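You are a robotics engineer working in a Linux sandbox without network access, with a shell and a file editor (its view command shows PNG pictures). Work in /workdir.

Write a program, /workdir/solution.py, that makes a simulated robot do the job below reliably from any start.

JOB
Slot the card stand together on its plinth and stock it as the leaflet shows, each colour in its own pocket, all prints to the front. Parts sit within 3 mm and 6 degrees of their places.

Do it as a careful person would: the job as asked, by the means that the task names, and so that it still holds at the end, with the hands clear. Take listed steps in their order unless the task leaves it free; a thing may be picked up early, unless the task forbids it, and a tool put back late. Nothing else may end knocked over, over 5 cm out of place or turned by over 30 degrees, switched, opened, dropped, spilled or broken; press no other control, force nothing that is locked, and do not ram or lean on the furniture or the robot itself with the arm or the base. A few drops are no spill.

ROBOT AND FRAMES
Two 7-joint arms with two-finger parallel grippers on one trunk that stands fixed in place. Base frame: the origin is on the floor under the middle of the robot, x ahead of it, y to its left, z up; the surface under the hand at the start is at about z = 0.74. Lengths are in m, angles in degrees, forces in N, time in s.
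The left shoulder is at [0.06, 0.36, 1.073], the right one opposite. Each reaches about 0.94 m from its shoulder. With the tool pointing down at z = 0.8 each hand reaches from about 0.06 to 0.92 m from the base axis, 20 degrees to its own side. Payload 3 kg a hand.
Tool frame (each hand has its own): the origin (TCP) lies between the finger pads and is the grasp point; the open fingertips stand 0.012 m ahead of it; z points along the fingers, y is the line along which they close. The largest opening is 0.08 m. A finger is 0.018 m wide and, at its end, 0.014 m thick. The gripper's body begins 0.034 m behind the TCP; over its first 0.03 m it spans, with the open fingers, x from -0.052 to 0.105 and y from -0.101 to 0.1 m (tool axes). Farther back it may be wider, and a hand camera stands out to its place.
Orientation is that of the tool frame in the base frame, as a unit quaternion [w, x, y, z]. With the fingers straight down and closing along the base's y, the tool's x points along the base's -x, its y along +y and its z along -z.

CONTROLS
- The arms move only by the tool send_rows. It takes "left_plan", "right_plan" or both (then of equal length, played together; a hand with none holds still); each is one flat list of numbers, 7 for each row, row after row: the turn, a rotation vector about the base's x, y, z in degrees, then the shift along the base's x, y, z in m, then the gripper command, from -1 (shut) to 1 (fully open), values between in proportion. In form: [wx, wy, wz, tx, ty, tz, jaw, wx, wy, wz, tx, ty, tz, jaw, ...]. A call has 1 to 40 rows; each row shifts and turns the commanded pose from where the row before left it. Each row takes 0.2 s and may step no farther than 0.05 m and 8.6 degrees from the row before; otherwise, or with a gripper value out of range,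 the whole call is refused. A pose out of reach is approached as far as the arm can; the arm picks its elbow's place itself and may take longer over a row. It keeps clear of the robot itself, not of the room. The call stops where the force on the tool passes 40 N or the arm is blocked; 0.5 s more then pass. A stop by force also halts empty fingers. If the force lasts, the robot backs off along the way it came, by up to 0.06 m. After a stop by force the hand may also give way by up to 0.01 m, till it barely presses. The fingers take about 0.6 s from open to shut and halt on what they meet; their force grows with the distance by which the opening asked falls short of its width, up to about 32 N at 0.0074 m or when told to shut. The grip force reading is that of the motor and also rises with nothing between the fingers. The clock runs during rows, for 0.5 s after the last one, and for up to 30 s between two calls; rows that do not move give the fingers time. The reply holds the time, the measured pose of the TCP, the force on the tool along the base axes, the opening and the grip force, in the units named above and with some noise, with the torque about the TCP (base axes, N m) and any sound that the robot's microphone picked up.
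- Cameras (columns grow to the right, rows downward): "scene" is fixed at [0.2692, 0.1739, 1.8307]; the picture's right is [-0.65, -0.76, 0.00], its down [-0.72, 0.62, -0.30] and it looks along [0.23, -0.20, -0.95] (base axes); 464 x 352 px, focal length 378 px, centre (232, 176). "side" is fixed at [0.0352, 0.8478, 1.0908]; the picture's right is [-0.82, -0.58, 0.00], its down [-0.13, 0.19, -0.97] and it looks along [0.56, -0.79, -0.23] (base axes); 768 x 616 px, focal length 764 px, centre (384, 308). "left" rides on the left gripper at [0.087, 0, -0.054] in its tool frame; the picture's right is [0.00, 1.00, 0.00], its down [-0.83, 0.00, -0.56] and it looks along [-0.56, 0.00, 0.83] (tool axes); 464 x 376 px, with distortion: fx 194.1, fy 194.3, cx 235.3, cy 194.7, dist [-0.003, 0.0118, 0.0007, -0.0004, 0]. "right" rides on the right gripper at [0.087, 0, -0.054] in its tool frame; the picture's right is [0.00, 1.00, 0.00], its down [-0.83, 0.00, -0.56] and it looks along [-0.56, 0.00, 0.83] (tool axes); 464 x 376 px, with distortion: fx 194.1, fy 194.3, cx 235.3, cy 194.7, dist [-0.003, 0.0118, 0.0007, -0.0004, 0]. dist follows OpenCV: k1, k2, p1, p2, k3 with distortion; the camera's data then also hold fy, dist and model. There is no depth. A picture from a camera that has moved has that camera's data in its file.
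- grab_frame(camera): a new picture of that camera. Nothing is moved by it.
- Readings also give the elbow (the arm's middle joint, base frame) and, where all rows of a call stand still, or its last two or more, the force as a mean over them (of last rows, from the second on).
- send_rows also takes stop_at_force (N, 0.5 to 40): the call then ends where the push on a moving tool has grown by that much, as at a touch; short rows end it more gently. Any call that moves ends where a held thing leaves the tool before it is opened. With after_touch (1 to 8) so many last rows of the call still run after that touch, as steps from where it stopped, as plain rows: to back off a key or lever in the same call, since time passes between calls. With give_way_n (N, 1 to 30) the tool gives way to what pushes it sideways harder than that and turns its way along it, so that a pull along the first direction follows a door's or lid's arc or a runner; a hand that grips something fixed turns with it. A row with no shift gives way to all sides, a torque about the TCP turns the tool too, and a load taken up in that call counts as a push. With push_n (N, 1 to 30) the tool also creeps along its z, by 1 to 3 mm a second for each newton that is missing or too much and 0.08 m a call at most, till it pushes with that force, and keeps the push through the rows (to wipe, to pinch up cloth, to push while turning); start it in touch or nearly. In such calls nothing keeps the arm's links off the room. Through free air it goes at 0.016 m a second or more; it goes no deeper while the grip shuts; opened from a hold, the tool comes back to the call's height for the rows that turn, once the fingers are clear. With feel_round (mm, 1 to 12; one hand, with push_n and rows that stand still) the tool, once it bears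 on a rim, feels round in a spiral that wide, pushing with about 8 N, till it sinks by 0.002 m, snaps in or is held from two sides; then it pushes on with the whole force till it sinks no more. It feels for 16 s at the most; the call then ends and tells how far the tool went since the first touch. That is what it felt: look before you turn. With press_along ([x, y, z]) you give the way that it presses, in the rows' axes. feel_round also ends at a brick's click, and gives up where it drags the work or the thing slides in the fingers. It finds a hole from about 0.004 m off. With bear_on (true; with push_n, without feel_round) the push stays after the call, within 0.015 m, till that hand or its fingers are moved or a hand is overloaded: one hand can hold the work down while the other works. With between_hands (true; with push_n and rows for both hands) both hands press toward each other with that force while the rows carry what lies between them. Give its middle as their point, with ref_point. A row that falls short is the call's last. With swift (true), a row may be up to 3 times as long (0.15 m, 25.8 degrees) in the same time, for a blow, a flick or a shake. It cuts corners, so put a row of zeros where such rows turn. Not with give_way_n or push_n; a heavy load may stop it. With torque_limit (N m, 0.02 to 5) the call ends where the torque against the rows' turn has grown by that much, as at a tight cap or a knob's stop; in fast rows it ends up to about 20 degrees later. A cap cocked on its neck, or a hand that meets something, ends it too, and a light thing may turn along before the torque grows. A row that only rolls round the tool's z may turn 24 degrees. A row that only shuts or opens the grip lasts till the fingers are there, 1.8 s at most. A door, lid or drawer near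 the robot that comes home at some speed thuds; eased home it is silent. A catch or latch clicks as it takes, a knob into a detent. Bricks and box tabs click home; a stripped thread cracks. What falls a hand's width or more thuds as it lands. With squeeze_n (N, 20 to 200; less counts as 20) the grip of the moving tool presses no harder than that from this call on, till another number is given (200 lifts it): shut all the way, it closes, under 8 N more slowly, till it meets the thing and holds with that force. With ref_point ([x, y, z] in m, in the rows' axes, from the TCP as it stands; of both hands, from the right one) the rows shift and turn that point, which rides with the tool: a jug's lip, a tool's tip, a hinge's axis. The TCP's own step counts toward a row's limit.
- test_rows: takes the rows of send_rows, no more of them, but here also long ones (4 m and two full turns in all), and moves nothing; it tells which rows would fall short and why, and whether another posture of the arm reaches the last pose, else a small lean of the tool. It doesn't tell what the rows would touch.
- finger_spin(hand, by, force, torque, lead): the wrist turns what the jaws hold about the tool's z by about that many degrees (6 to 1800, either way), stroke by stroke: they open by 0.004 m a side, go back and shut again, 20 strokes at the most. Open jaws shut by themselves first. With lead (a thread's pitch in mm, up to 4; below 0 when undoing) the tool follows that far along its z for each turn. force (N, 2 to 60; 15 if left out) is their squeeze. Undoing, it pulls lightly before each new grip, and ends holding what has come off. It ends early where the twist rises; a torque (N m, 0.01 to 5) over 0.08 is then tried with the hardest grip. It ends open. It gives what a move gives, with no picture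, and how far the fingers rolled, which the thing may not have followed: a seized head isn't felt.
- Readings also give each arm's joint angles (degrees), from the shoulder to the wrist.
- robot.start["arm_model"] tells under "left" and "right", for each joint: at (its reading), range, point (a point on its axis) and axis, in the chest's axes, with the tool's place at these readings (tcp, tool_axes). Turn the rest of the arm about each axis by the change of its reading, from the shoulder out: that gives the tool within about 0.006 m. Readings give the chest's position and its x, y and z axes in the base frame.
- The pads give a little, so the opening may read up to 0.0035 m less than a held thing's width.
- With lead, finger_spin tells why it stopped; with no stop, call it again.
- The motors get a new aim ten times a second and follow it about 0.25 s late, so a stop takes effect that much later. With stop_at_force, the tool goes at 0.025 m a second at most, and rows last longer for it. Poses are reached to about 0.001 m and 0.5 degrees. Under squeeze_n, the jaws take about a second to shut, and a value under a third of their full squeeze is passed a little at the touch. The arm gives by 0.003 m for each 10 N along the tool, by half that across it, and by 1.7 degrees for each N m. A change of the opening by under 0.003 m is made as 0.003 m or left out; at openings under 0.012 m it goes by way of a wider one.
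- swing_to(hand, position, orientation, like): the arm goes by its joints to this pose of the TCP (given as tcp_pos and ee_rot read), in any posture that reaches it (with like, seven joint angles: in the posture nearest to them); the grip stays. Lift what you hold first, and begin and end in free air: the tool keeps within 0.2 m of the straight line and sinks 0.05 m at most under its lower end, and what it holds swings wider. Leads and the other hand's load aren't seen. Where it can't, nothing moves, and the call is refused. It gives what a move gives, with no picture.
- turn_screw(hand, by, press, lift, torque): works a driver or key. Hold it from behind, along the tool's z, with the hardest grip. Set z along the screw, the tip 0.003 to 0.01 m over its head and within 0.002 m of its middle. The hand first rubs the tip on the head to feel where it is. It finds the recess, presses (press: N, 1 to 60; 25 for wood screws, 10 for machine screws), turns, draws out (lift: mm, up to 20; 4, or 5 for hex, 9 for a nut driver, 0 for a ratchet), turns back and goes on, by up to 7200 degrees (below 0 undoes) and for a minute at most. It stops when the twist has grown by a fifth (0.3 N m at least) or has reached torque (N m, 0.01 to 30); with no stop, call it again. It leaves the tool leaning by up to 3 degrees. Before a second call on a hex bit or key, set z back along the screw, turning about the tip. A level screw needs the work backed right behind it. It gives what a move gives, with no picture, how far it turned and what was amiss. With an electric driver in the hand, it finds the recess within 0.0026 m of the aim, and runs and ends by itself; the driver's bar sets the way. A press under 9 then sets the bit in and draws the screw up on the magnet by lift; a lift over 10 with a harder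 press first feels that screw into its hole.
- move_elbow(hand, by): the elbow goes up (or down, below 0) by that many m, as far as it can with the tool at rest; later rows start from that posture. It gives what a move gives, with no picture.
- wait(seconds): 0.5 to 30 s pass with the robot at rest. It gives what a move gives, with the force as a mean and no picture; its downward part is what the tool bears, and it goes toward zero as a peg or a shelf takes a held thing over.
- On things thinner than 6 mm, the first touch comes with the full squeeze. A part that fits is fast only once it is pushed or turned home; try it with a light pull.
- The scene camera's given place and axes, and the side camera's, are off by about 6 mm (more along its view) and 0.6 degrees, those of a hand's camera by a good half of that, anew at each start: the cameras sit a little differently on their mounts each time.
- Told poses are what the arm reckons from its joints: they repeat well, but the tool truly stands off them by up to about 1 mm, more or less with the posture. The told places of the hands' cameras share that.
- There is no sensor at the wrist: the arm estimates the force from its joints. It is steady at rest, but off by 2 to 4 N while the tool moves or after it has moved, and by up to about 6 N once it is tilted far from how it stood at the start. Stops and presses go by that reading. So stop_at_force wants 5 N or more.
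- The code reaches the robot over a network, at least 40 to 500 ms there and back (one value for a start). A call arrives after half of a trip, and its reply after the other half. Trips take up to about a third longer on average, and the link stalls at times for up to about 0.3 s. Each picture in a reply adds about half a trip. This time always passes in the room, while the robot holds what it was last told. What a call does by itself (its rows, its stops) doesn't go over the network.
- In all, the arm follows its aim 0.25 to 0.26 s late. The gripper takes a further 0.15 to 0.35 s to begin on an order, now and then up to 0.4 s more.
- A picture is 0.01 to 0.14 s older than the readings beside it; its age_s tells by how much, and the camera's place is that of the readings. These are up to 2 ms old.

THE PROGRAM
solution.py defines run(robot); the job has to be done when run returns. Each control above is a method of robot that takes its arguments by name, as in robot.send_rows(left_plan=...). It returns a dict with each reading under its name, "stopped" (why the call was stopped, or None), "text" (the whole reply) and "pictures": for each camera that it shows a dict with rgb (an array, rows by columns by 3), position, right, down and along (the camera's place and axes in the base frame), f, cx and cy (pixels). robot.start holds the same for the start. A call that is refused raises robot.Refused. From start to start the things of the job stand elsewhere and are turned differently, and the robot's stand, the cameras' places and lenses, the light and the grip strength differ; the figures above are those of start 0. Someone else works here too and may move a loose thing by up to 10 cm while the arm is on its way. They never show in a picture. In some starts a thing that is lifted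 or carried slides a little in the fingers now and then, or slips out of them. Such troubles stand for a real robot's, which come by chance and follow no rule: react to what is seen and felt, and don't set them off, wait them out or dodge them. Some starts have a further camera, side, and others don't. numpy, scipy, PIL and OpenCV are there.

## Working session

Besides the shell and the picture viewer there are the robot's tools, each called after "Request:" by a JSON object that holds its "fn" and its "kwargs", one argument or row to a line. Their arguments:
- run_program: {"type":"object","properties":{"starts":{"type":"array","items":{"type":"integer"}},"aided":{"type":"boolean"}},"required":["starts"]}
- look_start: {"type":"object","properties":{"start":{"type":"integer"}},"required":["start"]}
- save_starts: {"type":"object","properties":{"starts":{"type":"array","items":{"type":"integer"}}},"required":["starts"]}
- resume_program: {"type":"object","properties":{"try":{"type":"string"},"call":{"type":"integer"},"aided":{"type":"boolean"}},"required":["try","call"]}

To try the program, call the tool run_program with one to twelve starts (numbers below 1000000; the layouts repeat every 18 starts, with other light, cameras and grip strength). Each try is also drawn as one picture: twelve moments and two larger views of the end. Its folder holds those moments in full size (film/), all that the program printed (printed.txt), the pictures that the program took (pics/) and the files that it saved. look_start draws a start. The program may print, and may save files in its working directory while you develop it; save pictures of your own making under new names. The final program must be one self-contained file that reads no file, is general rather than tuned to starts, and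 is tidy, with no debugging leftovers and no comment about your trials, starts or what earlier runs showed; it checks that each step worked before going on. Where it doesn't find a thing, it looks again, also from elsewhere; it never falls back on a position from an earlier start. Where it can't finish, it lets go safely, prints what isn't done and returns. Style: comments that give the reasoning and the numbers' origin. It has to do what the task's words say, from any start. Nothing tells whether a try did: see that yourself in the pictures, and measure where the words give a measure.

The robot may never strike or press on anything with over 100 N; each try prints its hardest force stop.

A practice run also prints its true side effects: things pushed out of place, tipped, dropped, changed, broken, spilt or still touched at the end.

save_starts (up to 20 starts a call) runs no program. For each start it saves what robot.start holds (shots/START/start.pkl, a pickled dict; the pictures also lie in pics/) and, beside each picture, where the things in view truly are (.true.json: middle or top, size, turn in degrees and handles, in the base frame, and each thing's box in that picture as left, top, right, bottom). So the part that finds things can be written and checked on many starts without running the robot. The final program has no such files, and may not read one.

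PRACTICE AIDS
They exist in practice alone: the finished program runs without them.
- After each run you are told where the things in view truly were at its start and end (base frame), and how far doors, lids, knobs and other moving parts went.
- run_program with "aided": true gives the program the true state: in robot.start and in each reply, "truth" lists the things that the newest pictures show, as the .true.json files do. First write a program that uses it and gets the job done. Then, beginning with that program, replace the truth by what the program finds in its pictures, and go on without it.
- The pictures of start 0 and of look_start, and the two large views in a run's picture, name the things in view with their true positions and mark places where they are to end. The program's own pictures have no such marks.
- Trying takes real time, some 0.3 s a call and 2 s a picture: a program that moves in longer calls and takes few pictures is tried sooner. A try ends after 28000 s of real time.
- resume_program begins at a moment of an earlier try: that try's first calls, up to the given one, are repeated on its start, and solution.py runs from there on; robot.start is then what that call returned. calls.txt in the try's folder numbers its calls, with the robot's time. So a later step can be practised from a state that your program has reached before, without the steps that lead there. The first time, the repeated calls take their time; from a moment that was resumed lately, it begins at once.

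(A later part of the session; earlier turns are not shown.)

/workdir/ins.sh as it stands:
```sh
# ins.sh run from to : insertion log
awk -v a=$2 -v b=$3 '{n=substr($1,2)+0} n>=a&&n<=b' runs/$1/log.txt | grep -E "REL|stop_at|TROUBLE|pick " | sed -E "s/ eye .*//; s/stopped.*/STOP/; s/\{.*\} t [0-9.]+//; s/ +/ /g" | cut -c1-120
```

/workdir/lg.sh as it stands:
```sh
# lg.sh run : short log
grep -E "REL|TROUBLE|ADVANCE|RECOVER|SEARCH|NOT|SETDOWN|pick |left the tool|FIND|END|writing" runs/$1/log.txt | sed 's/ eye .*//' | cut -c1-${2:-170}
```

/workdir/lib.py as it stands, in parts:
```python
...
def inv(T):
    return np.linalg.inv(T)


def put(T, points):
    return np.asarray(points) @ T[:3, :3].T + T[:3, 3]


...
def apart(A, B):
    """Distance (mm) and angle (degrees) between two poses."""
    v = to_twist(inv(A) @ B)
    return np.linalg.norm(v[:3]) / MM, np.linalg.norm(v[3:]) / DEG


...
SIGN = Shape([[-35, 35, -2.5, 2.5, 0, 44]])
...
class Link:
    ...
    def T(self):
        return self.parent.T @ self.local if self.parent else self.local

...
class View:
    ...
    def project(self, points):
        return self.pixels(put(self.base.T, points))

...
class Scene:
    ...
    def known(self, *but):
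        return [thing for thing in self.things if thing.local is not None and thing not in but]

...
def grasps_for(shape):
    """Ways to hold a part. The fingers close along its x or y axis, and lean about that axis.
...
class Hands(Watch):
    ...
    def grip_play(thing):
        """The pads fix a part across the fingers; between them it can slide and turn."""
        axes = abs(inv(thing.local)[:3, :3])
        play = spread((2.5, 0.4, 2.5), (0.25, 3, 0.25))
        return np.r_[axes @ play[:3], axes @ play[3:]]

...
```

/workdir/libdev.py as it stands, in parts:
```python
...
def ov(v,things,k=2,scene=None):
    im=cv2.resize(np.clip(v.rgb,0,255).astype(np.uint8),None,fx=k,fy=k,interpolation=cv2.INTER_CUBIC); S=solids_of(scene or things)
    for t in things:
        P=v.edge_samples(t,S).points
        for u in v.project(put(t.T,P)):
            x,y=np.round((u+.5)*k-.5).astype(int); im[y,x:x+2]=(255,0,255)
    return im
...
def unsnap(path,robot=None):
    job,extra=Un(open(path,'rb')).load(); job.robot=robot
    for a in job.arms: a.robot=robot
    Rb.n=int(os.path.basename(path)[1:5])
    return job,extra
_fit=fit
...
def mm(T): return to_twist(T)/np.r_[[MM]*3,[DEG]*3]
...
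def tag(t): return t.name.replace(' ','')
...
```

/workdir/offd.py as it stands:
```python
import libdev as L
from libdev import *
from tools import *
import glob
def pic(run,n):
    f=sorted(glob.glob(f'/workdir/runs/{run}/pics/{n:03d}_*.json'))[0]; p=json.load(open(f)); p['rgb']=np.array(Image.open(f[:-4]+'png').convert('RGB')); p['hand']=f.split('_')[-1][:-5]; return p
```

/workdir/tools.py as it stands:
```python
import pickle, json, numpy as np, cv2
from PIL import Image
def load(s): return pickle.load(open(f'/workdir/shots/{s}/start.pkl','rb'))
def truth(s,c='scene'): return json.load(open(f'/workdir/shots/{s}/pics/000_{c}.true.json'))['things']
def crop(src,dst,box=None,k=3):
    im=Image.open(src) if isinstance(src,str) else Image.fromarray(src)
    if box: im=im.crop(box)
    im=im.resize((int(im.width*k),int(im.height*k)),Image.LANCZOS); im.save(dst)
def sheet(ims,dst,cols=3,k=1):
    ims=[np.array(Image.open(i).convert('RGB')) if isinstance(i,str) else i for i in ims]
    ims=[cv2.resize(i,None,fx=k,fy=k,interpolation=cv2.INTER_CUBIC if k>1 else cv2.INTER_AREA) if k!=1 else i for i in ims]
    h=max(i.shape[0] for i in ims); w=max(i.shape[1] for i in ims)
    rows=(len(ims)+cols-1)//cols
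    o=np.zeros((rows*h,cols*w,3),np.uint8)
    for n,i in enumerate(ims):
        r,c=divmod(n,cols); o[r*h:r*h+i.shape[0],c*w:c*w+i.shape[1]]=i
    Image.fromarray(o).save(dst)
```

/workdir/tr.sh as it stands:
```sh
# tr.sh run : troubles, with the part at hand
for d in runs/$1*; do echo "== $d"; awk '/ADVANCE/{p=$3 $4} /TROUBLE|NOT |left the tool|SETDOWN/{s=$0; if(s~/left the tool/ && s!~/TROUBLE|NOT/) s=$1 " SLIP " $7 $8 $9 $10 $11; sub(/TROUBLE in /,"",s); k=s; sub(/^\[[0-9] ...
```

Request:
{"fn": "run_program", "kwargs": {
  "starts": [20,22,29,31,32,33,34,35,39,41]
}}

```text
start 20: the program ran to its end; ended at 1148 s after 739 calls; force stops 0; side effects: none; picture: runs/022_start20/film.png
truly, at the start (base frame, m): card stand plinth middle [0.618, -0.04, 0.748], turned -95.0 degrees; price sign middle [0.48, 0.283, 0.77], turned -70.0 degrees; low cross board middle [0.522, 0.298, 0.777], turned -70.0 degrees; cross board middle [0.564, 0.314, 0.792], turned -70.0 degrees; cross board middle [0.607, 0.329, 0.792], turned -70.0 degrees; tall cross board middle [0.649, 0.344, 0.797], turned -70.0 degrees; stepped cheek middle [0.691, 0.359, 0.802], turned -70.0 degrees; stepped cheek middle [0.734, 0.374, 0.802], turned -70.0 degrees; pocket shelf middle [0.455, -0.375, 0.778], turned -86.0 degrees; pocket shelf middle [0.504, -0.31, 0.778], turned -90.0 degrees; pocket shelf middle [0.572, -0.337, 0.778], turned -94.0 degrees; note card pack middle [0.796, -0.441, 0.79], turned -54.0 degrees; note card pack middle [0.804, -0.347, 0.79], turned 29.0 degrees; note card pack middle [0.622, -0.366, 0.798], turned -90.0 degrees; note card pack middle [0.813, -0.219, 0.768], turned 50.0 degrees; note card pack middle [0.678, -0.254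, 0.798], turned -90.0 degrees
truly, at the end (base frame, m): card stand plinth middle [0.617, -0.04, 0.748], turned -95.0 degrees; price sign middle [0.543, -0.034, 0.767], turned -95.0 degrees; low cross board middle [0.575, -0.036, 0.787], turned -95.0 degrees; cross board middle [0.611, -0.039, 0.802], turned -95.0 degrees; cross board middle [0.646, -0.042, 0.832], turned -95.0 degrees; tall cross board middle [0.682, -0.045, 0.867], turned -95.0 degrees; stepped cheek middle [0.622, -0.111, 0.799], turned -5.0 degrees; stepped cheek middle [0.635, 0.029, 0.799], turned -5.0 degrees; pocket shelf middle [0.629, -0.04, 0.842], turned 85.0 degrees; pocket shelf middle [0.664, -0.044, 0.872], turned -95.0 degrees; pocket shelf middle [0.592, -0.043, 0.812], turned -96.0 degrees; note card pack middle [0.597, 0.004, 0.837], turned -97.0 degrees; note card pack middle [0.59, -0.084, 0.837], turned -97.0 degrees; note card pack middle [0.633, 0.002, 0.867], turned -96.0 degrees; note card pack middle [0.625, -0.086, 0.867], turned -97.0 degrees; note card pack middle [0.669, -0.002, 0.897], turned -95.0 degrees

start 22: the program ran to its end; ended at 1440 s after 787 calls; force stops 0; side effects: none; picture: runs/022_start22/film.png
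truly, at the start (base frame, m): card stand plinth middle [0.472, -0.012, 0.748], turned -88.0 degrees; price sign middle [0.31, 0.23, 0.77], turned -78.0 degrees; low cross board middle [0.354, 0.239, 0.777], turned -78.0 degrees; cross board middle [0.398, 0.248, 0.792], turned -78.0 degrees; cross board middle [0.442, 0.258, 0.792], turned -78.0 degrees; tall cross board middle [0.486, 0.267, 0.797], turned -78.0 degrees; stepped cheek middle [0.53, 0.276, 0.802], turned -78.0 degrees; stepped cheek middle [0.574, 0.285, 0.802], turned -78.0 degrees; pocket shelf middle [0.293, -0.37, 0.778], turned 79.0 degrees; pocket shelf middle [0.359, -0.321, 0.778], turned -90.0 degrees; pocket shelf middle [0.418, -0.322, 0.778], turned -90.0 degrees; note card pack middle [0.615, -0.512, 0.752], turned -136.0 degrees; note card pack middle [0.678, -0.275, 0.752], turned 70.0 degrees; note card pack middle [0.476, -0.378, 0.798], turned -90.0 degrees; note card pack middle [0.675, -0.382, 0.752], turned 69.0 degrees; note card pack middle [0.53, -0.204, 0.798], turned 104.0 degrees
truly, at the end (base frame, m): card stand plinth middle [0.472, -0.012, 0.748], turned -88.0 degrees; price sign middle [0.398, -0.015, 0.767], turned -88.0 degrees; low cross board middle [0.429, -0.014, 0.787], turned -88.0 degrees; cross board middle [0.466, -0.013, 0.802], turned -88.0 degrees; cross board middle [0.501, -0.012, 0.832], turned -88.0 degrees; tall cross board middle [0.537, -0.01, 0.867], turned -88.0 degrees; stepped cheek middle [0.486, -0.082, 0.799], turned 2.0 degrees; stepped cheek middle [0.481, 0.058, 0.799], turned 2.0 degrees; pocket shelf middle [0.448, -0.013, 0.812], turned -88.0 degrees; pocket shelf middle [0.52, -0.011, 0.872], turned 92.0 degrees; pocket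 shelf middle [0.484, -0.012, 0.842], turned 92.0 degrees; note card pack middle [0.447, 0.032, 0.837], turned -88.0 degrees; note card pack middle [0.449, -0.058, 0.837], turned -88.0 degrees; note card pack middle [0.481, 0.03, 0.867], turned -88.0 degrees; note card pack middle [0.485, -0.057, 0.867], turned -88.0 degrees; note card pack middle [0.518, 0.032, 0.897], turned -89.0 degrees

start 29: the program ran to its end; ended at 866 s after 604 calls; force stops 0; side effects: none; picture: runs/022_start29/film.png
truly, at the start (base frame, m): card stand plinth middle [0.508, 0.077, 0.748], turned -92.0 degrees; price sign middle [0.371, 0.397, 0.77], turned -105.0 degrees; low cross board middle [0.415, 0.385, 0.777], turned -105.0 degrees; cross board middle [0.458, 0.374, 0.792], turned -105.0 degrees; cross board middle [0.502, 0.362, 0.792], turned -105.0 degrees; tall cross board middle [0.545, 0.35, 0.797], turned -105.0 degrees; stepped cheek middle [0.589, 0.339, 0.802], turned -105.0 degrees; stepped cheek middle [0.632, 0.327, 0.802], turned -105.0 degrees; pocket shelf middle [0.345, -0.21, 0.778], turned -90.0 degrees; pocket shelf middle [0.404, -0.21, 0.778], turned -90.0 degrees; pocket shelf middle [0.463, -0.21, 0.778], turned -90.0 degrees; note card pack middle [0.555, -0.375, 0.765], turned -55.0 degrees; note card pack middle [0.641, -0.176, 0.798], turned 122.0 degrees; note card pack middle [0.457, -0.4, 0.752], turned 163.0 degrees; note card pack middle [0.77, -0.279, 0.79], turned -70.0 degrees; note card pack middle [0.578, -0.154, 0.798], turned -90.0 degrees
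truly, at the end (base frame, m): card stand plinth middle [0.505, 0.076, 0.748], turned -92.0 degrees; price sign middle [0.431, 0.078, 0.767], turned -92.0 degrees; low cross board middle [0.462, 0.077, 0.787], turned 88.0 degrees; cross board middle [0.498, 0.076, 0.802], turned -92.0 degrees; cross board middle [0.534, 0.075, 0.832], turned -92.0 degrees; tall cross board middle [0.57, 0.074, 0.867], turned -92.0 degrees; stepped cheek middle [0.514, 0.005, 0.799], turned -2.0 degrees; stepped cheek middle [0.518, 0.145, 0.799], turned -2.0 degrees; pocket shelf middle [0.517, 0.077, 0.842], turned 88.0 degrees; pocket shelf middle [0.552, 0.075, 0.872], turned 88.0 degrees; pocket shelf middle [0.481, 0.077, 0.812], turned -92.0 degrees; note card pack middle [0.555, -0.375, 0.765], turned -55.0 degrees; note card pack middle [0.641, -0.176, 0.798], turned 122.0 degrees; note card pack middle [0.457, -0.4, 0.752], turned 163.0 degrees; note card pack middle [0.77, -0.279, 0.79], turned -70.0 degrees; note card pack middle [0.578, -0.154, 0.798], turned -90.0 degrees
Stopped, since there is no way to grasp the price sign. Not in place: price sign, pink pack, red pack, yellow pack, green pack, blue pack, purple pack.

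start 31: the program ran to its end; ended at 1574 s after 1091 calls; force stops 0; side effects: none; picture: runs/022_start31/film.png
truly, at the start (base frame, m): card stand plinth middle [0.516, 0.065, 0.748], turned -90.0 degrees; price sign middle [0.387, 0.319, 0.77], turned -77.0 degrees; low cross board middle [0.431, 0.329, 0.777], turned -77.0 degrees; cross board middle [0.475, 0.339, 0.792], turned -77.0 degrees; cross board middle [0.519, 0.349, 0.792], turned -77.0 degrees; tall cross board middle [0.563, 0.359, 0.797], turned -77.0 degrees; stepped cheek middle [0.607, 0.369, 0.802], turned -77.0 degrees; stepped cheek middle [0.65, 0.378, 0.802], turned -77.0 degrees; pocket shelf middle [0.304, -0.164, 0.774], turned -97.0 degrees; pocket shelf middle [0.404, -0.21, 0.778], turned -90.0 degrees; pocket shelf middle [0.463, -0.21, 0.778], turned -90.0 degrees; note card pack middle [0.598, -0.399, 0.752], turned -133.0 degrees; note card pack middle [0.701, -0.143, 0.768], turned -89.0 degrees; note card pack middle [0.522, -0.266, 0.798], turned -90.0 degrees; note card pack middle [0.733, -0.25, 0.79], turned 60.0 degrees; note card pack middle [0.578, -0.154, 0.798], turned -90.0 degrees
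truly, at the end (base frame, m): card stand plinth middle [0.517, 0.065, 0.748], turned -90.0 degrees; price sign middle [0.443, 0.064, 0.767], turned -90.0 degrees; low cross board middle [0.474, 0.065, 0.787], turned -90.0 degrees; cross board middle [0.51, 0.065, 0.802], turned -90.0 degrees; cross board middle [0.546, 0.065, 0.832], turned -90.0 degrees; tall cross board middle [0.582, 0.065, 0.867], turned -90.0 degrees; stepped cheek middle [0.529, -0.005, 0.799], turned 0.0 degrees; stepped cheek middle [0.528, 0.135, 0.799], turned 0.0 degrees; pocket shelf middle [0.564, 0.065, 0.872], turned 90.0 degrees; pocket shelf middle [0.528, 0.064, 0.842], turned 91.0 degrees; pocket shelf middle [0.492, 0.065, 0.812], turned -89.0 degrees; note card pack middle [0.598, -0.399, 0.752], turned -133.0 degrees; note card pack middle [0.701, -0.143, 0.768], turned -89.0 degrees; note card pack middle [0.522, -0.266, 0.798], turned -90.0 degrees; note card pack middle [0.733, -0.25, 0.79], turned 60.0 degrees; note card pack middle [0.578, -0.154, 0.798], turned -90.0 degrees
Stopped, since the price sign is not to be found. Not in place: price sign, pink pack, red pack, yellow pack, green pack, blue pack, purple pack.

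start 32: the program ran to its end; ended at 315 s after 201 calls; force stops 0; side effects: none; picture: runs/022_start32/film.png
truly, at the start (base frame, m): card stand plinth middle [0.602, 0.127, 0.748], turned -89.0 degrees; price sign middle [0.461, 0.448, 0.77], turned -105.0 degrees; low cross board middle [0.504, 0.437, 0.777], turned -105.0 degrees; cross board middle [0.548, 0.425, 0.792], turned -105.0 degrees; cross board middle [0.591, 0.413, 0.792], turned -105.0 degrees; tall cross board middle [0.635, 0.401, 0.797], turned -105.0 degrees; stepped cheek middle [0.678, 0.389, 0.802], turned -105.0 degrees; stepped cheek middle [0.721, 0.377, 0.802], turned -105.0 degrees; pocket shelf middle [0.445, -0.21, 0.778], turned -90.0 degrees; pocket shelf middle [0.496, -0.255, 0.778], turned 88.0 degrees; pocket shelf middle [0.563, -0.21, 0.778], turned -90.0 degrees; note card pack middle [0.678, -0.266, 0.798], turned -90.0 degrees; note card pack middle [0.753, -0.095, 0.798], turned -170.0 degrees; note card pack middle [0.622, -0.266, 0.798], turned -90.0 degrees; note card pack middle [0.75, -0.223, 0.798], turned 110.0 degrees; note card pack middle [0.678, -0.154, 0.798], turned -90.0 degrees
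truly, at the end (base frame, m): card stand plinth middle [0.602, 0.127, 0.748], turned -89.0 degrees; price sign middle [0.461, 0.448, 0.77], turned -105.0 degrees; low cross board middle [0.559, 0.125, 0.787], turned 91.0 degrees; cross board middle [0.548, 0.425, 0.792], turned -105.0 degrees; cross board middle [0.591, 0.413, 0.792], turned -105.0 degrees; tall cross board middle [0.635, 0.401, 0.797], turned -105.0 degrees; stepped cheek middle [0.615, 0.057, 0.799], turned 1.0 degrees; stepped cheek middle [0.612, 0.197, 0.799], turned 1.0 degrees; pocket shelf middle [0.445, -0.21, 0.778], turned -90.0 degrees; pocket shelf middle [0.496, -0.255, 0.778], turned 88.0 degrees; pocket shelf middle [0.563, -0.21, 0.778], turned -90.0 degrees; note card pack middle [0.678, -0.266, 0.798], turned -90.0 degrees; note card pack middle [0.753, -0.095, 0.798], turned -170.0 degrees; note card pack middle [0.622, -0.266, 0.798], turned -90.0 degrees; note card pack middle [0.75, -0.223, 0.798], turned 110.0 degrees; note card pack middle [0.678, -0.154, 0.798], turned -90.0 degrees
Stopped, since there is no way to grasp the board 1. Not in place: price sign, board 1, board 2, board 3, board 4, shelf 1, shelf 2, shelf 3, pink pack, red pack, yellow pack, green pack, blue pack, purple pack.

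start 33: the program ran to its end; ended at 1527 s after 1057 calls; force stops 0; side effects: none; picture: runs/022_start33/film.png
truly, at the start (base frame, m): card stand plinth middle [0.5, -0.017, 0.748], turned -106.0 degrees; price sign middle [0.38, 0.258, 0.77], turned -92.0 degrees; low cross board middle [0.425, 0.256, 0.777], turned -92.0 degrees; cross board middle [0.47, 0.254, 0.792], turned -92.0 degrees; cross board middle [0.515, 0.252, 0.792], turned -92.0 degrees; tall cross board middle [0.56, 0.25, 0.797], turned -92.0 degrees; stepped cheek middle [0.605, 0.248, 0.802], turned -92.0 degrees; stepped cheek middle [0.65, 0.246, 0.802], turned -92.0 degrees; pocket shelf middle [0.345, -0.31, 0.778], turned -90.0 degrees; pocket shelf middle [0.404, -0.31, 0.778], turned -90.0 degrees; pocket shelf middle [0.463, -0.31, 0.778], turned -90.0 degrees; note card pack middle [0.578, -0.366, 0.798], turned -90.0 degrees; note card pack middle [0.65, -0.219, 0.798], turned -47.0 degrees; note card pack middle [0.522, -0.366, 0.798], turned -90.0 degrees; note card pack middle [0.725, -0.383, 0.752], turned -127.0 degrees; note card pack middle [0.578, -0.254, 0.798], turned -90.0 degrees
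truly, at the end (base frame, m): card stand plinth middle [0.49, -0.013, 0.748], turned -104.0 degrees; price sign middle [0.377, 0.257, 0.77], turned -92.0 degrees; low cross board middle [0.447, -0.002, 0.787], turned -104.0 degrees; cross board middle [0.483, -0.01, 0.802], turned -104.0 degrees; cross board middle [0.512, 0.252, 0.792], turned -92.0 degrees; tall cross board middle [0.557, 0.25, 0.797], turned -92.0 degrees; stepped cheek middle [0.484, -0.083, 0.799], turned -14.0 degrees; stepped cheek middle [0.517, 0.053, 0.799], turned -14.0 degrees; pocket shelf middle [0.345, -0.31, 0.778], turned -90.0 degrees; pocket shelf middle [0.404, -0.31, 0.778], turned -90.0 degrees; pocket shelf middle [0.463, -0.31, 0.778], turned -90.0 degrees; note card pack middle [0.578, -0.366, 0.798], turned -90.0 degrees; note card pack middle [0.65, -0.219, 0.798], turned -47.0 degrees; note card pack middle [0.522, -0.366, 0.798], turned -90.0 degrees; note card pack middle [0.725, -0.383, 0.752], turned -127.0 degrees; note card pack middle [0.578, -0.254, 0.798], turned -90.0 degrees
Stopped, since the board 3 is not to be found. Not in place: price sign, board 3, board 4, shelf 1, shelf 2, shelf 3, pink pack, red pack, yellow pack, green pack, blue pack, purple pack.

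start 34: the program ran to its end; ended at 1124 s after 658 calls; force stops 0; side effects: none; picture: runs/022_start34/film.png
truly, at the start (base frame, m): card stand plinth middle [0.468, -0.022, 0.748], turned -87.0 degrees; price sign middle [0.31, 0.227, 0.77], turned -75.0 degrees; low cross board middle [0.353, 0.239, 0.777], turned -75.0 degrees; cross board middle [0.397, 0.25, 0.792], turned -75.0 degrees; cross board middle [0.44, 0.262, 0.792], turned -75.0 degrees; tall cross board middle [0.484, 0.273, 0.797], turned -75.0 degrees; stepped cheek middle [0.527, 0.285, 0.802], turned -75.0 degrees; stepped cheek middle [0.571, 0.296, 0.802], turned -75.0 degrees; pocket shelf middle [0.276, -0.261, 0.778], turned -106.0 degrees; pocket shelf middle [0.349, -0.305, 0.778], turned -92.0 degrees; pocket shelf middle [0.418, -0.359, 0.778], turned -88.0 degrees; note card pack middle [0.543, -0.391, 0.798], turned -30.0 degrees; note card pack middle [0.593, -0.31, 0.798], turned 3.0 degrees; note card pack middle [0.467, -0.457, 0.795], turned -102.0 degrees; note card pack middle [0.698, -0.323, 0.79], turned 22.0 degrees; note card pack middle [0.54, -0.221, 0.798], turned 142.0 degrees
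truly, at the end (base frame, m): card stand plinth middle [0.469, -0.022, 0.748], turned -87.0 degrees; price sign middle [0.395, -0.025, 0.767], turned -87.0 degrees; low cross board middle [0.426, -0.024, 0.787], turned -87.0 degrees; cross board middle [0.462, -0.022, 0.802], turned -87.0 degrees; cross board middle [0.498, -0.02, 0.832], turned -87.0 degrees; tall cross board middle [0.534, -0.019, 0.867], turned -87.0 degrees; stepped cheek middle [0.484, -0.091, 0.799], turned 3.0 degrees; stepped cheek middle [0.477, 0.049, 0.799], turned 3.0 degrees; pocket shelf middle [0.517, -0.02, 0.872], turned 93.0 degrees; pocket shelf middle [0.48, -0.021, 0.842], turned 93.0 degrees; pocket shelf middle [0.444, -0.023, 0.812], turned -87.0 degrees; note card pack middle [0.442, 0.018, 0.837], turned -88.0 degrees; note card pack middle [0.445, -0.068, 0.837], turned -87.0 degrees; note card pack middle [0.478, 0.022, 0.867], turned -87.0 degrees; note card pack middle [0.483, -0.066, 0.867], turned -87.0 degrees; note card pack middle [0.515, 0.023, 0.897], turned -88.0 degrees

start 35: the program ran to its end; ended at 790 s after 506 calls; force stops 0; side effects: none; picture: runs/022_start35/film.png
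truly, at the start (base frame, m): card stand plinth middle [0.469, -0.024, 0.748], turned -96.0 degrees; price sign middle [0.308, 0.271, 0.77], turned -89.0 degrees; low cross board middle [0.353, 0.272, 0.777], turned -89.0 degrees; cross board middle [0.398, 0.273, 0.792], turned -89.0 degrees; cross board middle [0.443, 0.274, 0.792], turned -89.0 degrees; tall cross board middle [0.488, 0.275, 0.797], turned -89.0 degrees; stepped cheek middle [0.533, 0.276, 0.802], turned -89.0 degrees; stepped cheek middle [0.578, 0.276, 0.802], turned -89.0 degrees; pocket shelf middle [0.295, -0.31, 0.778], turned -90.0 degrees; pocket shelf middle [0.354, -0.31, 0.778], turned -90.0 degrees; pocket shelf middle [0.413, -0.31, 0.778], turned -90.0 degrees; note card pack middle [0.616, -0.508, 0.752], turned 178.0 degrees; note card pack middle [0.712, -0.327, 0.79], turned 69.0 degrees; note card pack middle [0.472, -0.366, 0.798], turned -90.0 degrees; note card pack middle [0.634, -0.376, 0.795], turned 16.0 degrees; note card pack middle [0.528, -0.254, 0.798], turned -90.0 degrees
truly, at the end (base frame, m): card stand plinth middle [0.469, -0.024, 0.748], turned -96.0 degrees; price sign middle [0.333, -0.203, 0.75], turned 150.0 degrees; low cross board middle [0.426, -0.02, 0.787], turned -96.0 degrees; cross board middle [0.462, -0.024, 0.802], turned 84.0 degrees; cross board middle [0.497, -0.027, 0.832], turned -96.0 degrees; tall cross board middle [0.533, -0.031, 0.867], turned -96.0 degrees; stepped cheek middle [0.473, -0.095, 0.799], turned -6.0 degrees; stepped cheek middle [0.487, 0.044, 0.799], turned -6.0 degrees; pocket shelf middle [0.48, -0.026, 0.842], turned 84.0 degrees; pocket shelf middle [0.515, -0.029, 0.872], turned 84.0 degrees; pocket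 shelf middle [0.444, -0.023, 0.812], turned -96.0 degrees; note card pack middle [0.616, -0.508, 0.752], turned 178.0 degrees; note card pack middle [0.712, -0.327, 0.79], turned 69.0 degrees; note card pack middle [0.472, -0.366, 0.798], turned -90.0 degrees; note card pack middle [0.634, -0.376, 0.795], turned 16.0 degrees; note card pack middle [0.528, -0.254, 0.798], turned -90.0 degrees
Stopped, since there is no way to grasp the price sign. Not in place: price sign, pink pack, red pack, yellow pack, green pack, blue pack, purple pack.

start 39: the program ran to its end; ended at 245 s after 135 calls; force stops 0; side effects: none; picture: runs/022_start39/film.png
truly, at the start (base frame, m): card stand plinth middle [0.464, -0.015, 0.748], turned -95.0 degrees; price sign middle [0.314, 0.242, 0.77], turned -82.0 degrees; low cross board middle [0.359, 0.248, 0.777], turned -82.0 degrees; cross board middle [0.403, 0.255, 0.792], turned -82.0 degrees; cross board middle [0.448, 0.262, 0.792], turned -82.0 degrees; tall cross board middle [0.492, 0.268, 0.797], turned -82.0 degrees; stepped cheek middle [0.537, 0.275, 0.802], turned -82.0 degrees; stepped cheek middle [0.581, 0.282, 0.802], turned -82.0 degrees; pocket shelf middle [0.295, -0.31, 0.778], turned -90.0 degrees; pocket shelf middle [0.354, -0.31, 0.778], turned -90.0 degrees; pocket shelf middle [0.413, -0.31, 0.778], turned -90.0 degrees; note card pack middle [0.537, -0.418, 0.798], turned 167.0 degrees; note card pack middle [0.533, -0.144, 0.766], turned 51.0 degrees; note card pack middle [0.472, -0.366, 0.798], turned -90.0 degrees; note card pack middle [0.654, -0.356, 0.79], turned -17.0 degrees; note card pack middle [0.528, -0.254, 0.798], turned -90.0 degrees
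truly, at the end (base frame, m): card stand plinth middle [0.464, -0.015, 0.748], turned -95.0 degrees; price sign middle [0.314, 0.242, 0.77], turned -82.0 degrees; low cross board middle [0.359, 0.248, 0.777], turned -82.0 degrees; cross board middle [0.403, 0.255, 0.792], turned -82.0 degrees; cross board middle [0.448, 0.262, 0.792], turned -82.0 degrees; tall cross board middle [0.49, 0.268, 0.798], turned -82.0 degrees; stepped cheek middle [0.469, -0.086, 0.799], turned -5.0 degrees; stepped cheek middle [0.531, 0.231, 0.781], turned -73.0 degrees; pocket shelf middle [0.295, -0.31, 0.778], turned -90.0 degrees; pocket shelf middle [0.354, -0.31, 0.778], turned -90.0 degrees; pocket shelf middle [0.413, -0.31, 0.778], turned -90.0 degrees; note card pack middle [0.537, -0.418, 0.798], turned 167.0 degrees; note card pack middle [0.322, 0.06, 0.79], turned 91.0 degrees; note card pack middle [0.472, -0.366, 0.798], turned -90.0 degrees; note card pack middle [0.654, -0.356, 0.79], turned -17.0 degrees; note card pack middle [0.528, -0.254, 0.798], turned -90.0 degrees
Stopped, since there is no way to grasp the cheek 2. Not in place: price sign, board 1, board 2, board 3, board 4, cheek 2, shelf 1, shelf 2, shelf 3, pink pack, red pack, yellow pack, green pack, blue pack, purple pack.

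start 41: the program ran to its end; ended at 1237 s after 814 calls; force stops 0; side effects: none; picture: runs/022_start41/film.png
truly, at the start (base frame, m): card stand plinth middle [0.457, -0.013, 0.748], turned -92.0 degrees; price sign middle [0.316, 0.361, 0.77], turned -100.0 degrees; low cross board middle [0.36, 0.353, 0.777], turned -100.0 degrees; cross board middle [0.404, 0.346, 0.792], turned -100.0 degrees; cross board middle [0.449, 0.338, 0.792], turned -100.0 degrees; tall cross board middle [0.493, 0.33, 0.797], turned -100.0 degrees; stepped cheek middle [0.537, 0.322, 0.802], turned -100.0 degrees; stepped cheek middle [0.582, 0.314, 0.802], turned -100.0 degrees; pocket shelf middle [0.295, -0.26, 0.778], turned -90.0 degrees; pocket shelf middle [0.354, -0.26, 0.778], turned -90.0 degrees; pocket shelf middle [0.413, -0.26, 0.778], turned -90.0 degrees; note card pack middle [0.543, -0.445, 0.752], turned -151.0 degrees; note card pack middle [0.568, -0.195, 0.798], turned 90.0 degrees; note card pack middle [0.395, -0.415, 0.79], turned 42.0 degrees; note card pack middle [0.652, -0.329, 0.79], turned 127.0 degrees; note card pack middle [0.528, -0.204, 0.798], turned -90.0 degrees
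truly, at the end (base frame, m): card stand plinth middle [0.458, -0.013, 0.748], turned -92.0 degrees; price sign middle [0.384, -0.012, 0.767], turned -92.0 degrees; low cross board middle [0.415, -0.012, 0.787], turned -92.0 degrees; cross board middle [0.451, -0.013, 0.802], turned -92.0 degrees; cross board middle [0.487, -0.014, 0.832], turned -92.0 degrees; tall cross board middle [0.523, -0.015, 0.867], turned -92.0 degrees; stepped cheek middle [0.467, -0.084, 0.799], turned -2.0 degrees; stepped cheek middle [0.471, 0.056, 0.799], turned -2.0 degrees; pocket shelf middle [0.469, -0.014, 0.842], turned 88.0 degrees; pocket shelf middle [0.505, -0.016, 0.872], turned 88.0 degrees; pocket shelf middle [0.433, -0.013, 0.812], turned -92.0 degrees; note card pack middle [0.434, 0.032, 0.837], turned -92.0 degrees; note card pack middle [0.431, -0.056, 0.837], turned -91.0 degrees; note card pack middle [0.472, 0.03, 0.867], turned -92.0 degrees; note card pack middle [0.468, -0.059, 0.867], turned -92.0 degrees; note card pack middle [0.507, 0.028, 0.897], turned -92.0 degrees
```

```bash
cd /workdir
bash tr.sh 022 84 6 | grep -v SETDOWN; grep -h "TAPS\|MISPL\|NOWATCH" runs/022*/log.txt | cut -d']' -f2 | tr -s ' ' | tr '\n' ';'
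```

```text
== runs/022_start20
greenpack [634] insert : the green pack met something above its place
== runs/022_start22
== runs/022_start29
pricesign [524] search : the price sign is not to be found
pricesign [601] next_move : there is no way to grasp the price sign
== runs/022_start31
pricesign [469] search : the price sign is not to be found
== runs/022_start32
board1 [177] inspect : the board 1 does not show clearly
board1 [199] next_move : there is no way to grasp the board 1
== runs/022_start33
board3 [462] search : the board 3 is not to be found
== runs/022_start34
== runs/022_start35
shelf2 [268] SLIP [533.1-31.8961.2]F[0.3,
shelf2 [268] insert : stopped (right hand): the held thing left the tool
pricesign [502] next_move : there is no way to grasp the price sign
== runs/022_start39
cheek2 [123] SLIP [578.3206.3962.3]F[0.4,
cheek2 [123] insert : stopped (left hand): the held thing left the tool
cheek2 [133] next_move : there is no way to grasp the cheek 2
== runs/022_start41
cheek2 [92] SLIP [575.279.4943.]F
cheek2 [92] insert : stopped in row 3 (left hand): the held thing left the tool
cheek2 [120] SLIP [506.355.8863.1]F[0.6,
cheek2 [120] insert : stopped in row 3 (left hand): the held thing left the tool
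shelf3 [338] pick : there is no free way for the left hand
 TAPS price sign 11.2; TAPS yellow pack 19.8; MISPLACED [; MISPLACED [; TAPS cheek 2 9.9; TAPS price sign 5.6; TAPS price sign 10.5; MISPLACED [; TAPS price sign 3.8; MISPLACED [;
```

```bash
cd /workdir && for r in 29 31; do bash lg.sh 022_start$r 110 | grep -A7 -m1 "pick price" | tail -7; done; bash lg.sh 022_start32 110 | grep -A7 -m1 "pick board 1" | tail -7;  bash lg.sh 022_start20 110 | grep "REL shelf" | tail -4
```

```text
[399]    REL price sign [-0.88  0.3  33.18 -1.9   0.33 -0.15]
[403]   FINDHAND
[403]    REL price sign [ 0.49 -1.77 13.87 -6.39  0.19 -0.07]
[407]    REL price sign [-0.1  -0.66  5.59 -0.13 -0.21  0.16]
[436]   FINDHAND
[436]    REL price sign [-0.73  0.39 14.17  2.85 -0.19  0.27]
[440]    REL price sign [ 0.05  0.19 10.5  -0.49 -0.04 -0.43]
[388]    REL price sign [ 0.88 -0.65 26.84  2.75 -0.33  0.24]
[392]    REL price sign [-0.24 -1.11 12.64  1.07  0.    0.27]
[398]    REL price sign [ 0.04 -0.21 -4.23  0.81  0.27  0.08]
[398] ADVANCE price sign
[400]   SEARCH price sign
[409]    FIND price sign False 
[415]    FIND price sign False 
[140]    REL board 1 [ 0.79  0.26 44.56  0.08 -0.74  0.01]
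[144]    REL board 1 [-0.17 -1.36 26.43 -0.02 -0.29 -0.01]
[150]    REL board 1 [-0.25  0.16 -4.55 -0.14  0.66 -0.07]
[150] ADVANCE board 1
[154]   SEARCH board 1
[162]    FIND board 1 True (array([554.77, 123.73, 785.26]), array([0.01, 0.59, 0.81]))
[169]   SEARCH board 1
[323]    REL shelf 3 [-1.23 -0.08  0.09  0.08 -0.02 -0.43]
[345]    REL shelf 2 [ 0.77  0.83 86.32  0.88  0.02  0.08]
[349]    REL shelf 2 [ 0.02 -1.54 37.48 -0.2  -0.08  0.1 ]
[355]    REL shelf 2 [-0.22  0.51  0.01  0.18  0.06  0.29]
```

```bash
cd /workdir && sl(){ awk -v a=$2 -v b=$3 '{n=substr($1,2)+0} n>=a&&n<=b' runs/$1/log.txt | sed -E "s/ eye .*//; s/stopped.*/STOP/; s/\{.*\} t [0-9.]+//; s/ +/ /g" | cut -c1-${4:-130}; }; declare -f sl > sl.sh; sl 022_start32 145 150; echo; bash lg.sh 022_start35 | grep -n "SETDOWN" ; n=$(grep SETDOWN runs/022_start35/log.txt | grep -m1 sign | sed 's/\[\([0-9]*\)\].*/\1/'); sl 022_start35 $((n+3)) $((n+11)) 110
```

```text
[145] send_ l 2 t 218.4 [559.3 125. 844.4] F [0.2, -0.7, 0.1] gap 4.1 
[146] send_ l 17 [559.7 125.6 816.9] F [-0.1, 1.3, 1.1] gap 4.1 STOP
[147] send_ l 1 t 223.8 [559.4 125.6 816.7] F [-0.4, 2.1, -0.1] gap 15.0 
[148] send_ l 4 t 225.2 [559.3 124.6 871.4] F [-0.9, 2.4, 0.3] gap 15.0 
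[150] fit 2 plinth:0.94/340 board 1:0.99/128 cheek 1:0.95/152 cheek 2:0.96/135 | plinth[ 0.13 0.14 0.23 0.01 0.01 -0. ] board 1[-0
[150] REL board 1 [-0.25 0.16 -4.55 -0.14 0.66 -0.07]
[150] ADVANCE board 1
[150] inspect board 1 right

64:[397]   SETDOWN price sign [ 0.32 -0.22  0.75] [0. 0. 1.]
[400] send_ l 3 t 626.0 [308.2 271.9 912.3] F [0.8, -0.4, -0.2] gap 69.9 
[401] REFUSED swing_to it found no way there; nothing moved
[402] send_ l 27 t 632.7 [ 319.6 -224.7 936.8] F [1.8, 1.7, -1.2] gap 69.9 
[403] send_ l 4 t 634.5 [ 319.9 -225. 807.5] F [2.3, 4.4, -0.2] gap 69.9 
[404] swing r 0 t 637.2 [ 454.5 -338.8 924.8] F [1.3, -4.6, -0.6] gap 79.8 
[407] FINDHAND
[407] fit 2 price sign:0.51/112 | price sign[-0.13 0.7 -2.17 -0.04 0.41 -0.33]
[407] fit 2 price sign:0.25/113 | price sign[ 0.11 3.31 -5.44 -1.92 -0.83 0.71]
[407] fit 2 price sign:0.52/110 | price sign[ -0.08 -5.51 -6.09 -13.16 0.31 -0.3 ]
[407] fit 2 price sign:0.67/120 | price sign[ 0.2 3.72 -0.89 2.62 0.2 -0.21]
[407] fit 2 price sign:0.69/116 | price sign[-0.08 -4.85 2.01 -4.67 0.22 -0.15]
[407] fit 2 price sign:0.42/110 | price sign[-0.11 3.05 -0.58 2.71 0.12 -0.13]
[407] fit 2 price sign:0.32/103 | price sign[-0.03 4.49 -7.6 -0.18 0. 0. ]
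[407] fit 2 price sign:0.70/116 | price sign[-0.07 -2.14 -3.45 -4.54 0.23 -0.15]
[408] send_ l 1 t 639.0 [ 321. -223.5 795.1] F [0.0, 3.6, -0.4] gap 69.9 
```

```bash
cd /workdir && cat > vo.py <<'E'
# vo.py run:call[:k] ... -> crops round the snapshot's part in all its views, with overlay
from offd import *
import glob,sys
L.note=lambda *a:None
rows=[]
for a in sys.argv[1:]:
    run,call,*k=a.split(':'); k=int(k[0]) if k else 3
    f=sorted(glob.glob(f'runs/{run}/s{int(call):04d}_[mi]_*.pkl'))[0]; J,V=unsnap(f); S=J.scene
    t=[x for x in S.things if tag(x)==f.split('_')[-1][:-4]][0]; ims=[]
    for v in V[:2]:
        c=((v.project(put(t.T,t.shape.middle))+.5)*k).astype(int)
        im=np.pad(ov(v,[t],k,S.known()),((300,300),(300,300),(0,0))); c=np.clip(c,0,np.array(v.size)*k); ims.append(im[c[1]+150:c[1]+450,c[0]+100:c[0]+500])
    rows.append(np.hstack(ims+[0*ims[0]]*(2-len(ims))))
cv2.imwrite('v/a.png',np.vstack(rows)[...,::-1])
E
python vo.py 022_start32:150:2 022_start29:403:4; . ./sl.sh; sl 022_start32 135 144 150 | grep -v "swing"
```

```text
[135] send_ l 2 t 208.7 [559.6 125.4 862.8] F [-0.5, 0.2, -0.5] gap 4.1 
[140] fit 2 plinth:0.95/342 board 1:0.91/88 cheek 1:0.93/153 cheek 2:0.91/136 | plinth[-0.33 0.08 -0.24 0.01 0.01 -0.05] board 1[-0.4 0.09 -0.65 -0.05
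[140] REL board 1 [ 0.79 0.26 44.56 0.08 -0.74 0.01]
[141] send_ l 1 t 216.1 [558.1 125.9 848.9] F [0.5, -0.3, -0.3] gap 4.1 
[142] send_ l 1 [557.7 125.6 845.8] F [0.7, -0.1, -0.1] gap 4.1 
[144] fit 2 plinth:0.96/362 board 1:0.99/89 cheek 1:0.97/119 cheek 2:0.89/137 | plinth[-0.26 -0.03 0.16 0. 0.01 0.01] board 1[ 0.32 -0.11 -0.77 0.03 0
[144] REL board 1 [-0.17 -1.36 26.43 -0.02 -0.29 -0.01]
```

View /workdir/v/a.png

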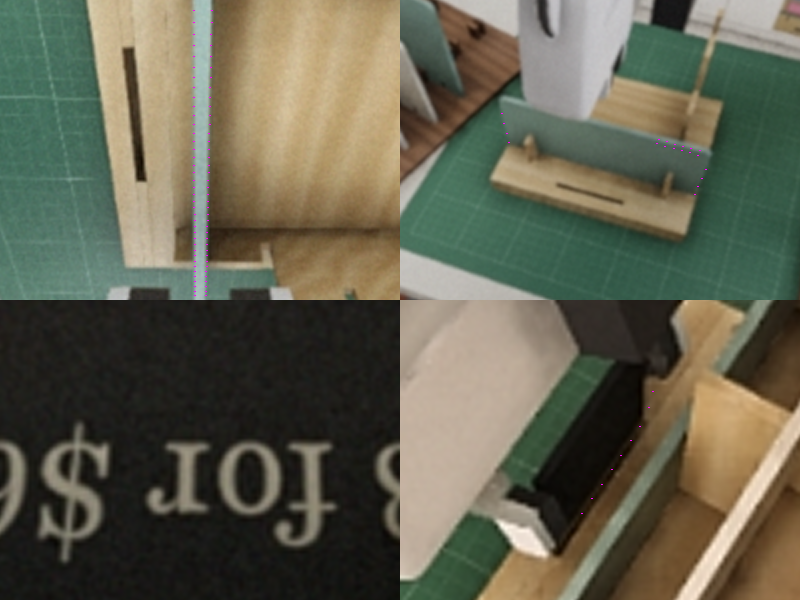

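```bash
cd /workdir && cat > t12.py <<'E'
from offd import *
import glob,sys,re
L.note=lambda *a:None
ims=[]
for run in sorted(glob.glob('runs/022_*')):
    lg=open(run+'/log.txt').read()
    picks=[(int(m[1]),np.array(m[2].split(),float),np.array(m[3].split(),float)) for m in re.finditer(r'\[(\d+)\]   pick price sign .* at \[(.*?)\] dir \[(.*?)\]',lg)]
    for f in sorted(glob.glob(run+'/s*_m_pricesign.pkl'))[:3]:
        J,V=unsnap(f); S=J.scene; t=S.sign
        if t.parent not in J.arms: continue
        n=int(f.split('/')[-1][1:5]); _,at,d=[p for p in picks if p[0]<n][-1]
        g=min([g for g in grasps_for(SIGN) if np.allclose(g.T[:3,3]*1e3,at,atol=.1) and np.allclose(g.T[:3,2],d,atol=.02)],key=lambda g:apart(inv(g.T),t.local)[1])
        old=mm(g.T@t.local); t.local=inv(g.T)
        r=L._fit(V[:1],[t],{t:J.grip_play(t)},S.known(),(14,10,7,5,4,3))[t]
        print(run[-2:],n,'lean %.0f'%np.degrees(np.arcsin(d[1])),'old',old[1:4],'new',mm(g.T@t.local)[:5],'%.2f/%d'%r)
        if len(ims)<3 and f==sorted(glob.glob(run+'/s*_m_pricesign.pkl'))[0]: ims.append(ov(V[0],[t],1,S.known()))
cv2.imwrite('v/a.png',np.hstack(ims)[...,::-1])
E
python t12.py
```

```text
20 376 lean 25 old [ 1.56 -0.37 -1.43] new [ 0.24  1.82 -0.4  -1.66 -0.05] 1.00/82
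20 380 lean 25 old [ 2.11 -0.32 -2.26] new [ 0.58  2.01 -0.25  1.08  0.1 ] 1.00/53
20 384 lean 25 old [ 1.8  -0.21 -1.43] new [ 0.19  2.13 -0.19 -0.27  0.07] 1.00/52
22 383 lean 35 old [-1.67 -6.3   3.44] new [-0.01 -1.43 -7.73  4.71  0.04] 0.97/77
22 387 lean 35 old [-0.7  -8.16  5.82] new [ 0.05 -0.01 -8.77  7.17  0.01] 0.96/100
29 399 lean 25 old [ 0.23  0.31 -1.73] new [ 0.26  3.63 -7.4   6.94  0.37] 0.48/86
29 403 lean 25 old [ 0.35  0.08 -7.88] new [ 0.43  1.    0.05 -1.16  0.24] 1.00/53
29 407 lean 25 old [-0.97  0.19 -7.77] new [ 0.65  0.19  0.17 -2.02 -0.01] 1.00/47
31 388 lean 35 old [-0.89 -5.17  2.74] new [-0.31 -1.08 -5.3   2.61 -0.01] 0.98/81
31 392 lean 35 old [-0.48 -5.75  3.83] new [-0.37 -0.62 -5.3   3.35  0.01] 1.00/78
34 395 lean 35 old [-1.06 -5.37  2.23] new [ 0.04 -1.17 -5.77  2.33 -0.11] 0.97/98
34 399 lean 35 old [-0.33 -6.67  3.92] new [ 0.35 -0.31 -7.56  4.53 -0.11] 0.99/72
41 555 lean 35 old [-1.73 -4.72  2.57] new [-0.17 -1.47 -5.12  3.2   0.03] 0.90/106
41 559 lean 35 old [ 0.34 -6.79  6.48] new [ 0.11  0.37 -6.7   6.45 -0.02] 0.97/107
41 563 lean 35 old [ 0.28 -6.59  6.55] new [-0.02  0.22 -6.09  6.1  -0.  ] 0.99/79
```

View /workdir/v/a.png

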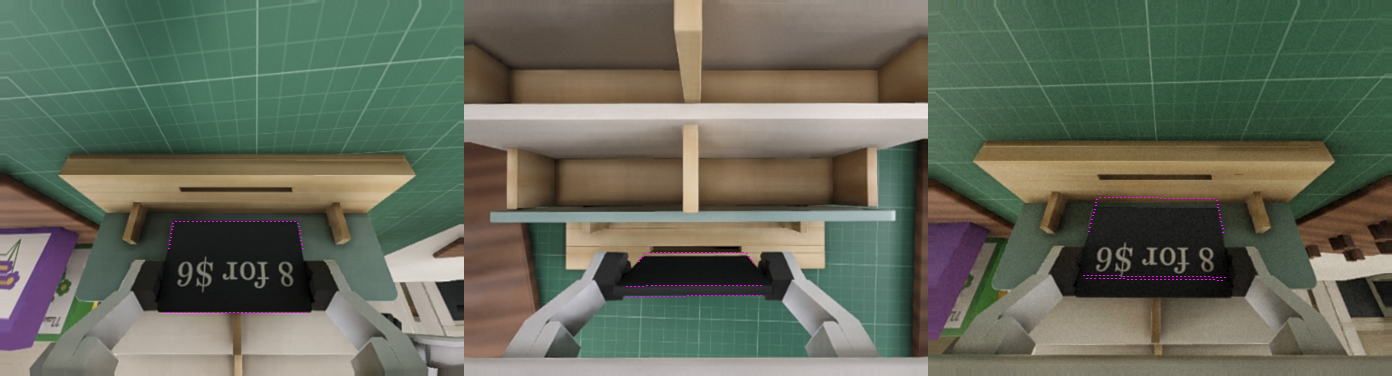

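```bash
cd /workdir && cat > t13.py <<'E'
from offd import *
import glob,sys,re,collections
L.note=lambda *a:None
A=collections.defaultdict(list)
for run in sorted(glob.glob('runs/022_*')+glob.glob('runs/018_*')):
    if run.endswith('018_start24'): continue
    lg=open(run+'/log.txt').read(); slip='left the tool' in lg
    P=[(int(m[1]),m[2],np.array(m[3].split(),float),np.array(m[4].split(),float)) for m in re.finditer(r'\[(\d+)\]   pick (\w+ \w+) .* at \[(.*?)\] dir \[(.*?)\]',lg)]
    F=sorted(glob.glob(run+'/s*_m_*.pkl')); N=[int(f.split('/')[-1][1:5]) for f in F]
    for (n,name,at,d),nx in zip(P,P[1:]+[(9999,)]):
        fs=[f for f,k in zip(F,N) if n<k<=nx[0]][1:2]
        if not fs or 'sign' in name: continue
        J,V=unsnap(fs[0]); t=[x for x in J.scene.things if x.name==name][0]
        if t.parent not in J.arms: continue
        gs=[g for g in grasps_for(t.shape) if np.allclose(g.T[:3,3]*1e3,at,atol=.1) and np.allclose(g.T[:3,2],d,atol=.02)]
        g=min(gs,key=lambda g:apart(inv(g.T),t.local)[1]); e=mm(t.local@g.T)
        if abs(e[3:]).max()>45: continue
        A[name.split()[-1] if 'pack' in name else name.split()[0]].append(e)
        if abs(e[:3]).max()>2.6 or abs(e[3:]).max()>1.8: print(run[5:8],run[-2:],'S' if slip else '-',n,name,e[[0,2,4]].round(1))
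for k,v in A.items(): v=np.array(v); print(k,len(v),'med',np.median(v,0),'mad',1.48*np.median(abs(v-np.median(v,0)),0))
E
python t13.py
```

```text
018 19 S 344 shelf 1 [ 1.   4.8 -0.9]
018 19 S 539 yellow pack [-0.5  2.3 -2.1]
018 21 - 158 board 1 [-3.5  0.8  0.7]
018 21 - 353 board 2 [-0.2  3.2  1.9]
018 21 - 504 board 2 [4.1 0.5 0.8]
018 21 - 538 board 2 [ 4.6 -0.2  0.5]
018 21 - 709 board 2 [11.2  8.1 -8.6]
018 21 - 738 board 3 [1.9 3.1 0.7]
018 21 - 775 board 4 [3.7 5.1 0.7]
018 21 - 1080 shelf 2 [-0.3 -2.4  2. ]
018 23 - 81 cheek 2 [ 0.4 16.8  0. ]
018 25 S 141 board 2 [-0.7  2.7  1.3]
018 25 S 174 board 3 [-2.   3.8  1.8]
018 25 S 209 board 3 [-1.3 -3.1  1.6]
018 25 S 278 board 3 [-0.1 -4.5  0.2]
018 25 S 604 pink pack [-2.4  5.2  0. ]
018 25 S 702 blue pack [-1.5 -0.3 -1.4]
018 25 S 764 red pack [-2.4  2.7  0.8]
018 25 S 830 purple pack [-3.2  1.6  0.9]
018 26 - 205 board 4 [-1.1  3.8  1.6]
018 27 - 357 shelf 3 [-1.5 -0.4  2.1]
018 27 - 677 blue pack [ 0.1 -0.4 -2.4]
018 28 - 141 board 2 [-2.6  2.1 -0. ]
018 28 - 416 yellow pack [-2.9  0.6  0.5]
018 28 - 536 green pack [-1.8  2.7  0.4]
018 30 S 215 board 2 [ 2.7  1.3 -0.4]
018 30 S 608 green pack [-2.6  2.   0.7]
022 20 - 440 yellow pack [-0.6 -0.3 -1.9]
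022 22 - 330 shelf 3 [-1.3  0.1  2.2]
022 29 - 70 cheek 1 [ 1.1  6.5 -0.2]
022 29 - 206 board 3 [-0.1  3.6  0.5]
022 33 - 210 board 1 [ 0.1 -1.9  2. ]
022 33 - 300 board 1 [-0.5 -3.5  0.6]
022 34 - 444 pink pack [ 0.   1.2 -2.5]
022 34 - 583 green pack [-0.7 -0.9 -1.8]
022 35 S 120 board 1 [-0.4  6.5  0.5]
022 41 S 227 board 3 [-0.4  2.6  0.2]
022 41 S 581 yellow pack [-1.7  0.7  1.8]
022 41 S 633 pink pack [-0.4  4.9 -0.2]
022 41 S 774 purple pack [-2.6  0.9  0.7]
cheek 37 med [ 0.58 -0.03  0.03  0.01 -0.14 -0.04] mad [0.54 0.51 0.77 0.14 0.33 0.15]
board 86 med [ 0.11 -0.39  0.8  -0.11  0.14 -0.02] mad [0.79 0.55 1.19 0.24 0.61 0.16]
shelf 42 med [ 0.02 -0.11 -0.17 -0.04  0.45 -0.09] mad [0.75 0.49 0.41 0.17 0.41 0.17]
pack 59 med [-1.25  0.28  0.58 -0.03  0.03 -0.36] mad [1.11 0.47 1.17 0.29 0.69 0.63]
```

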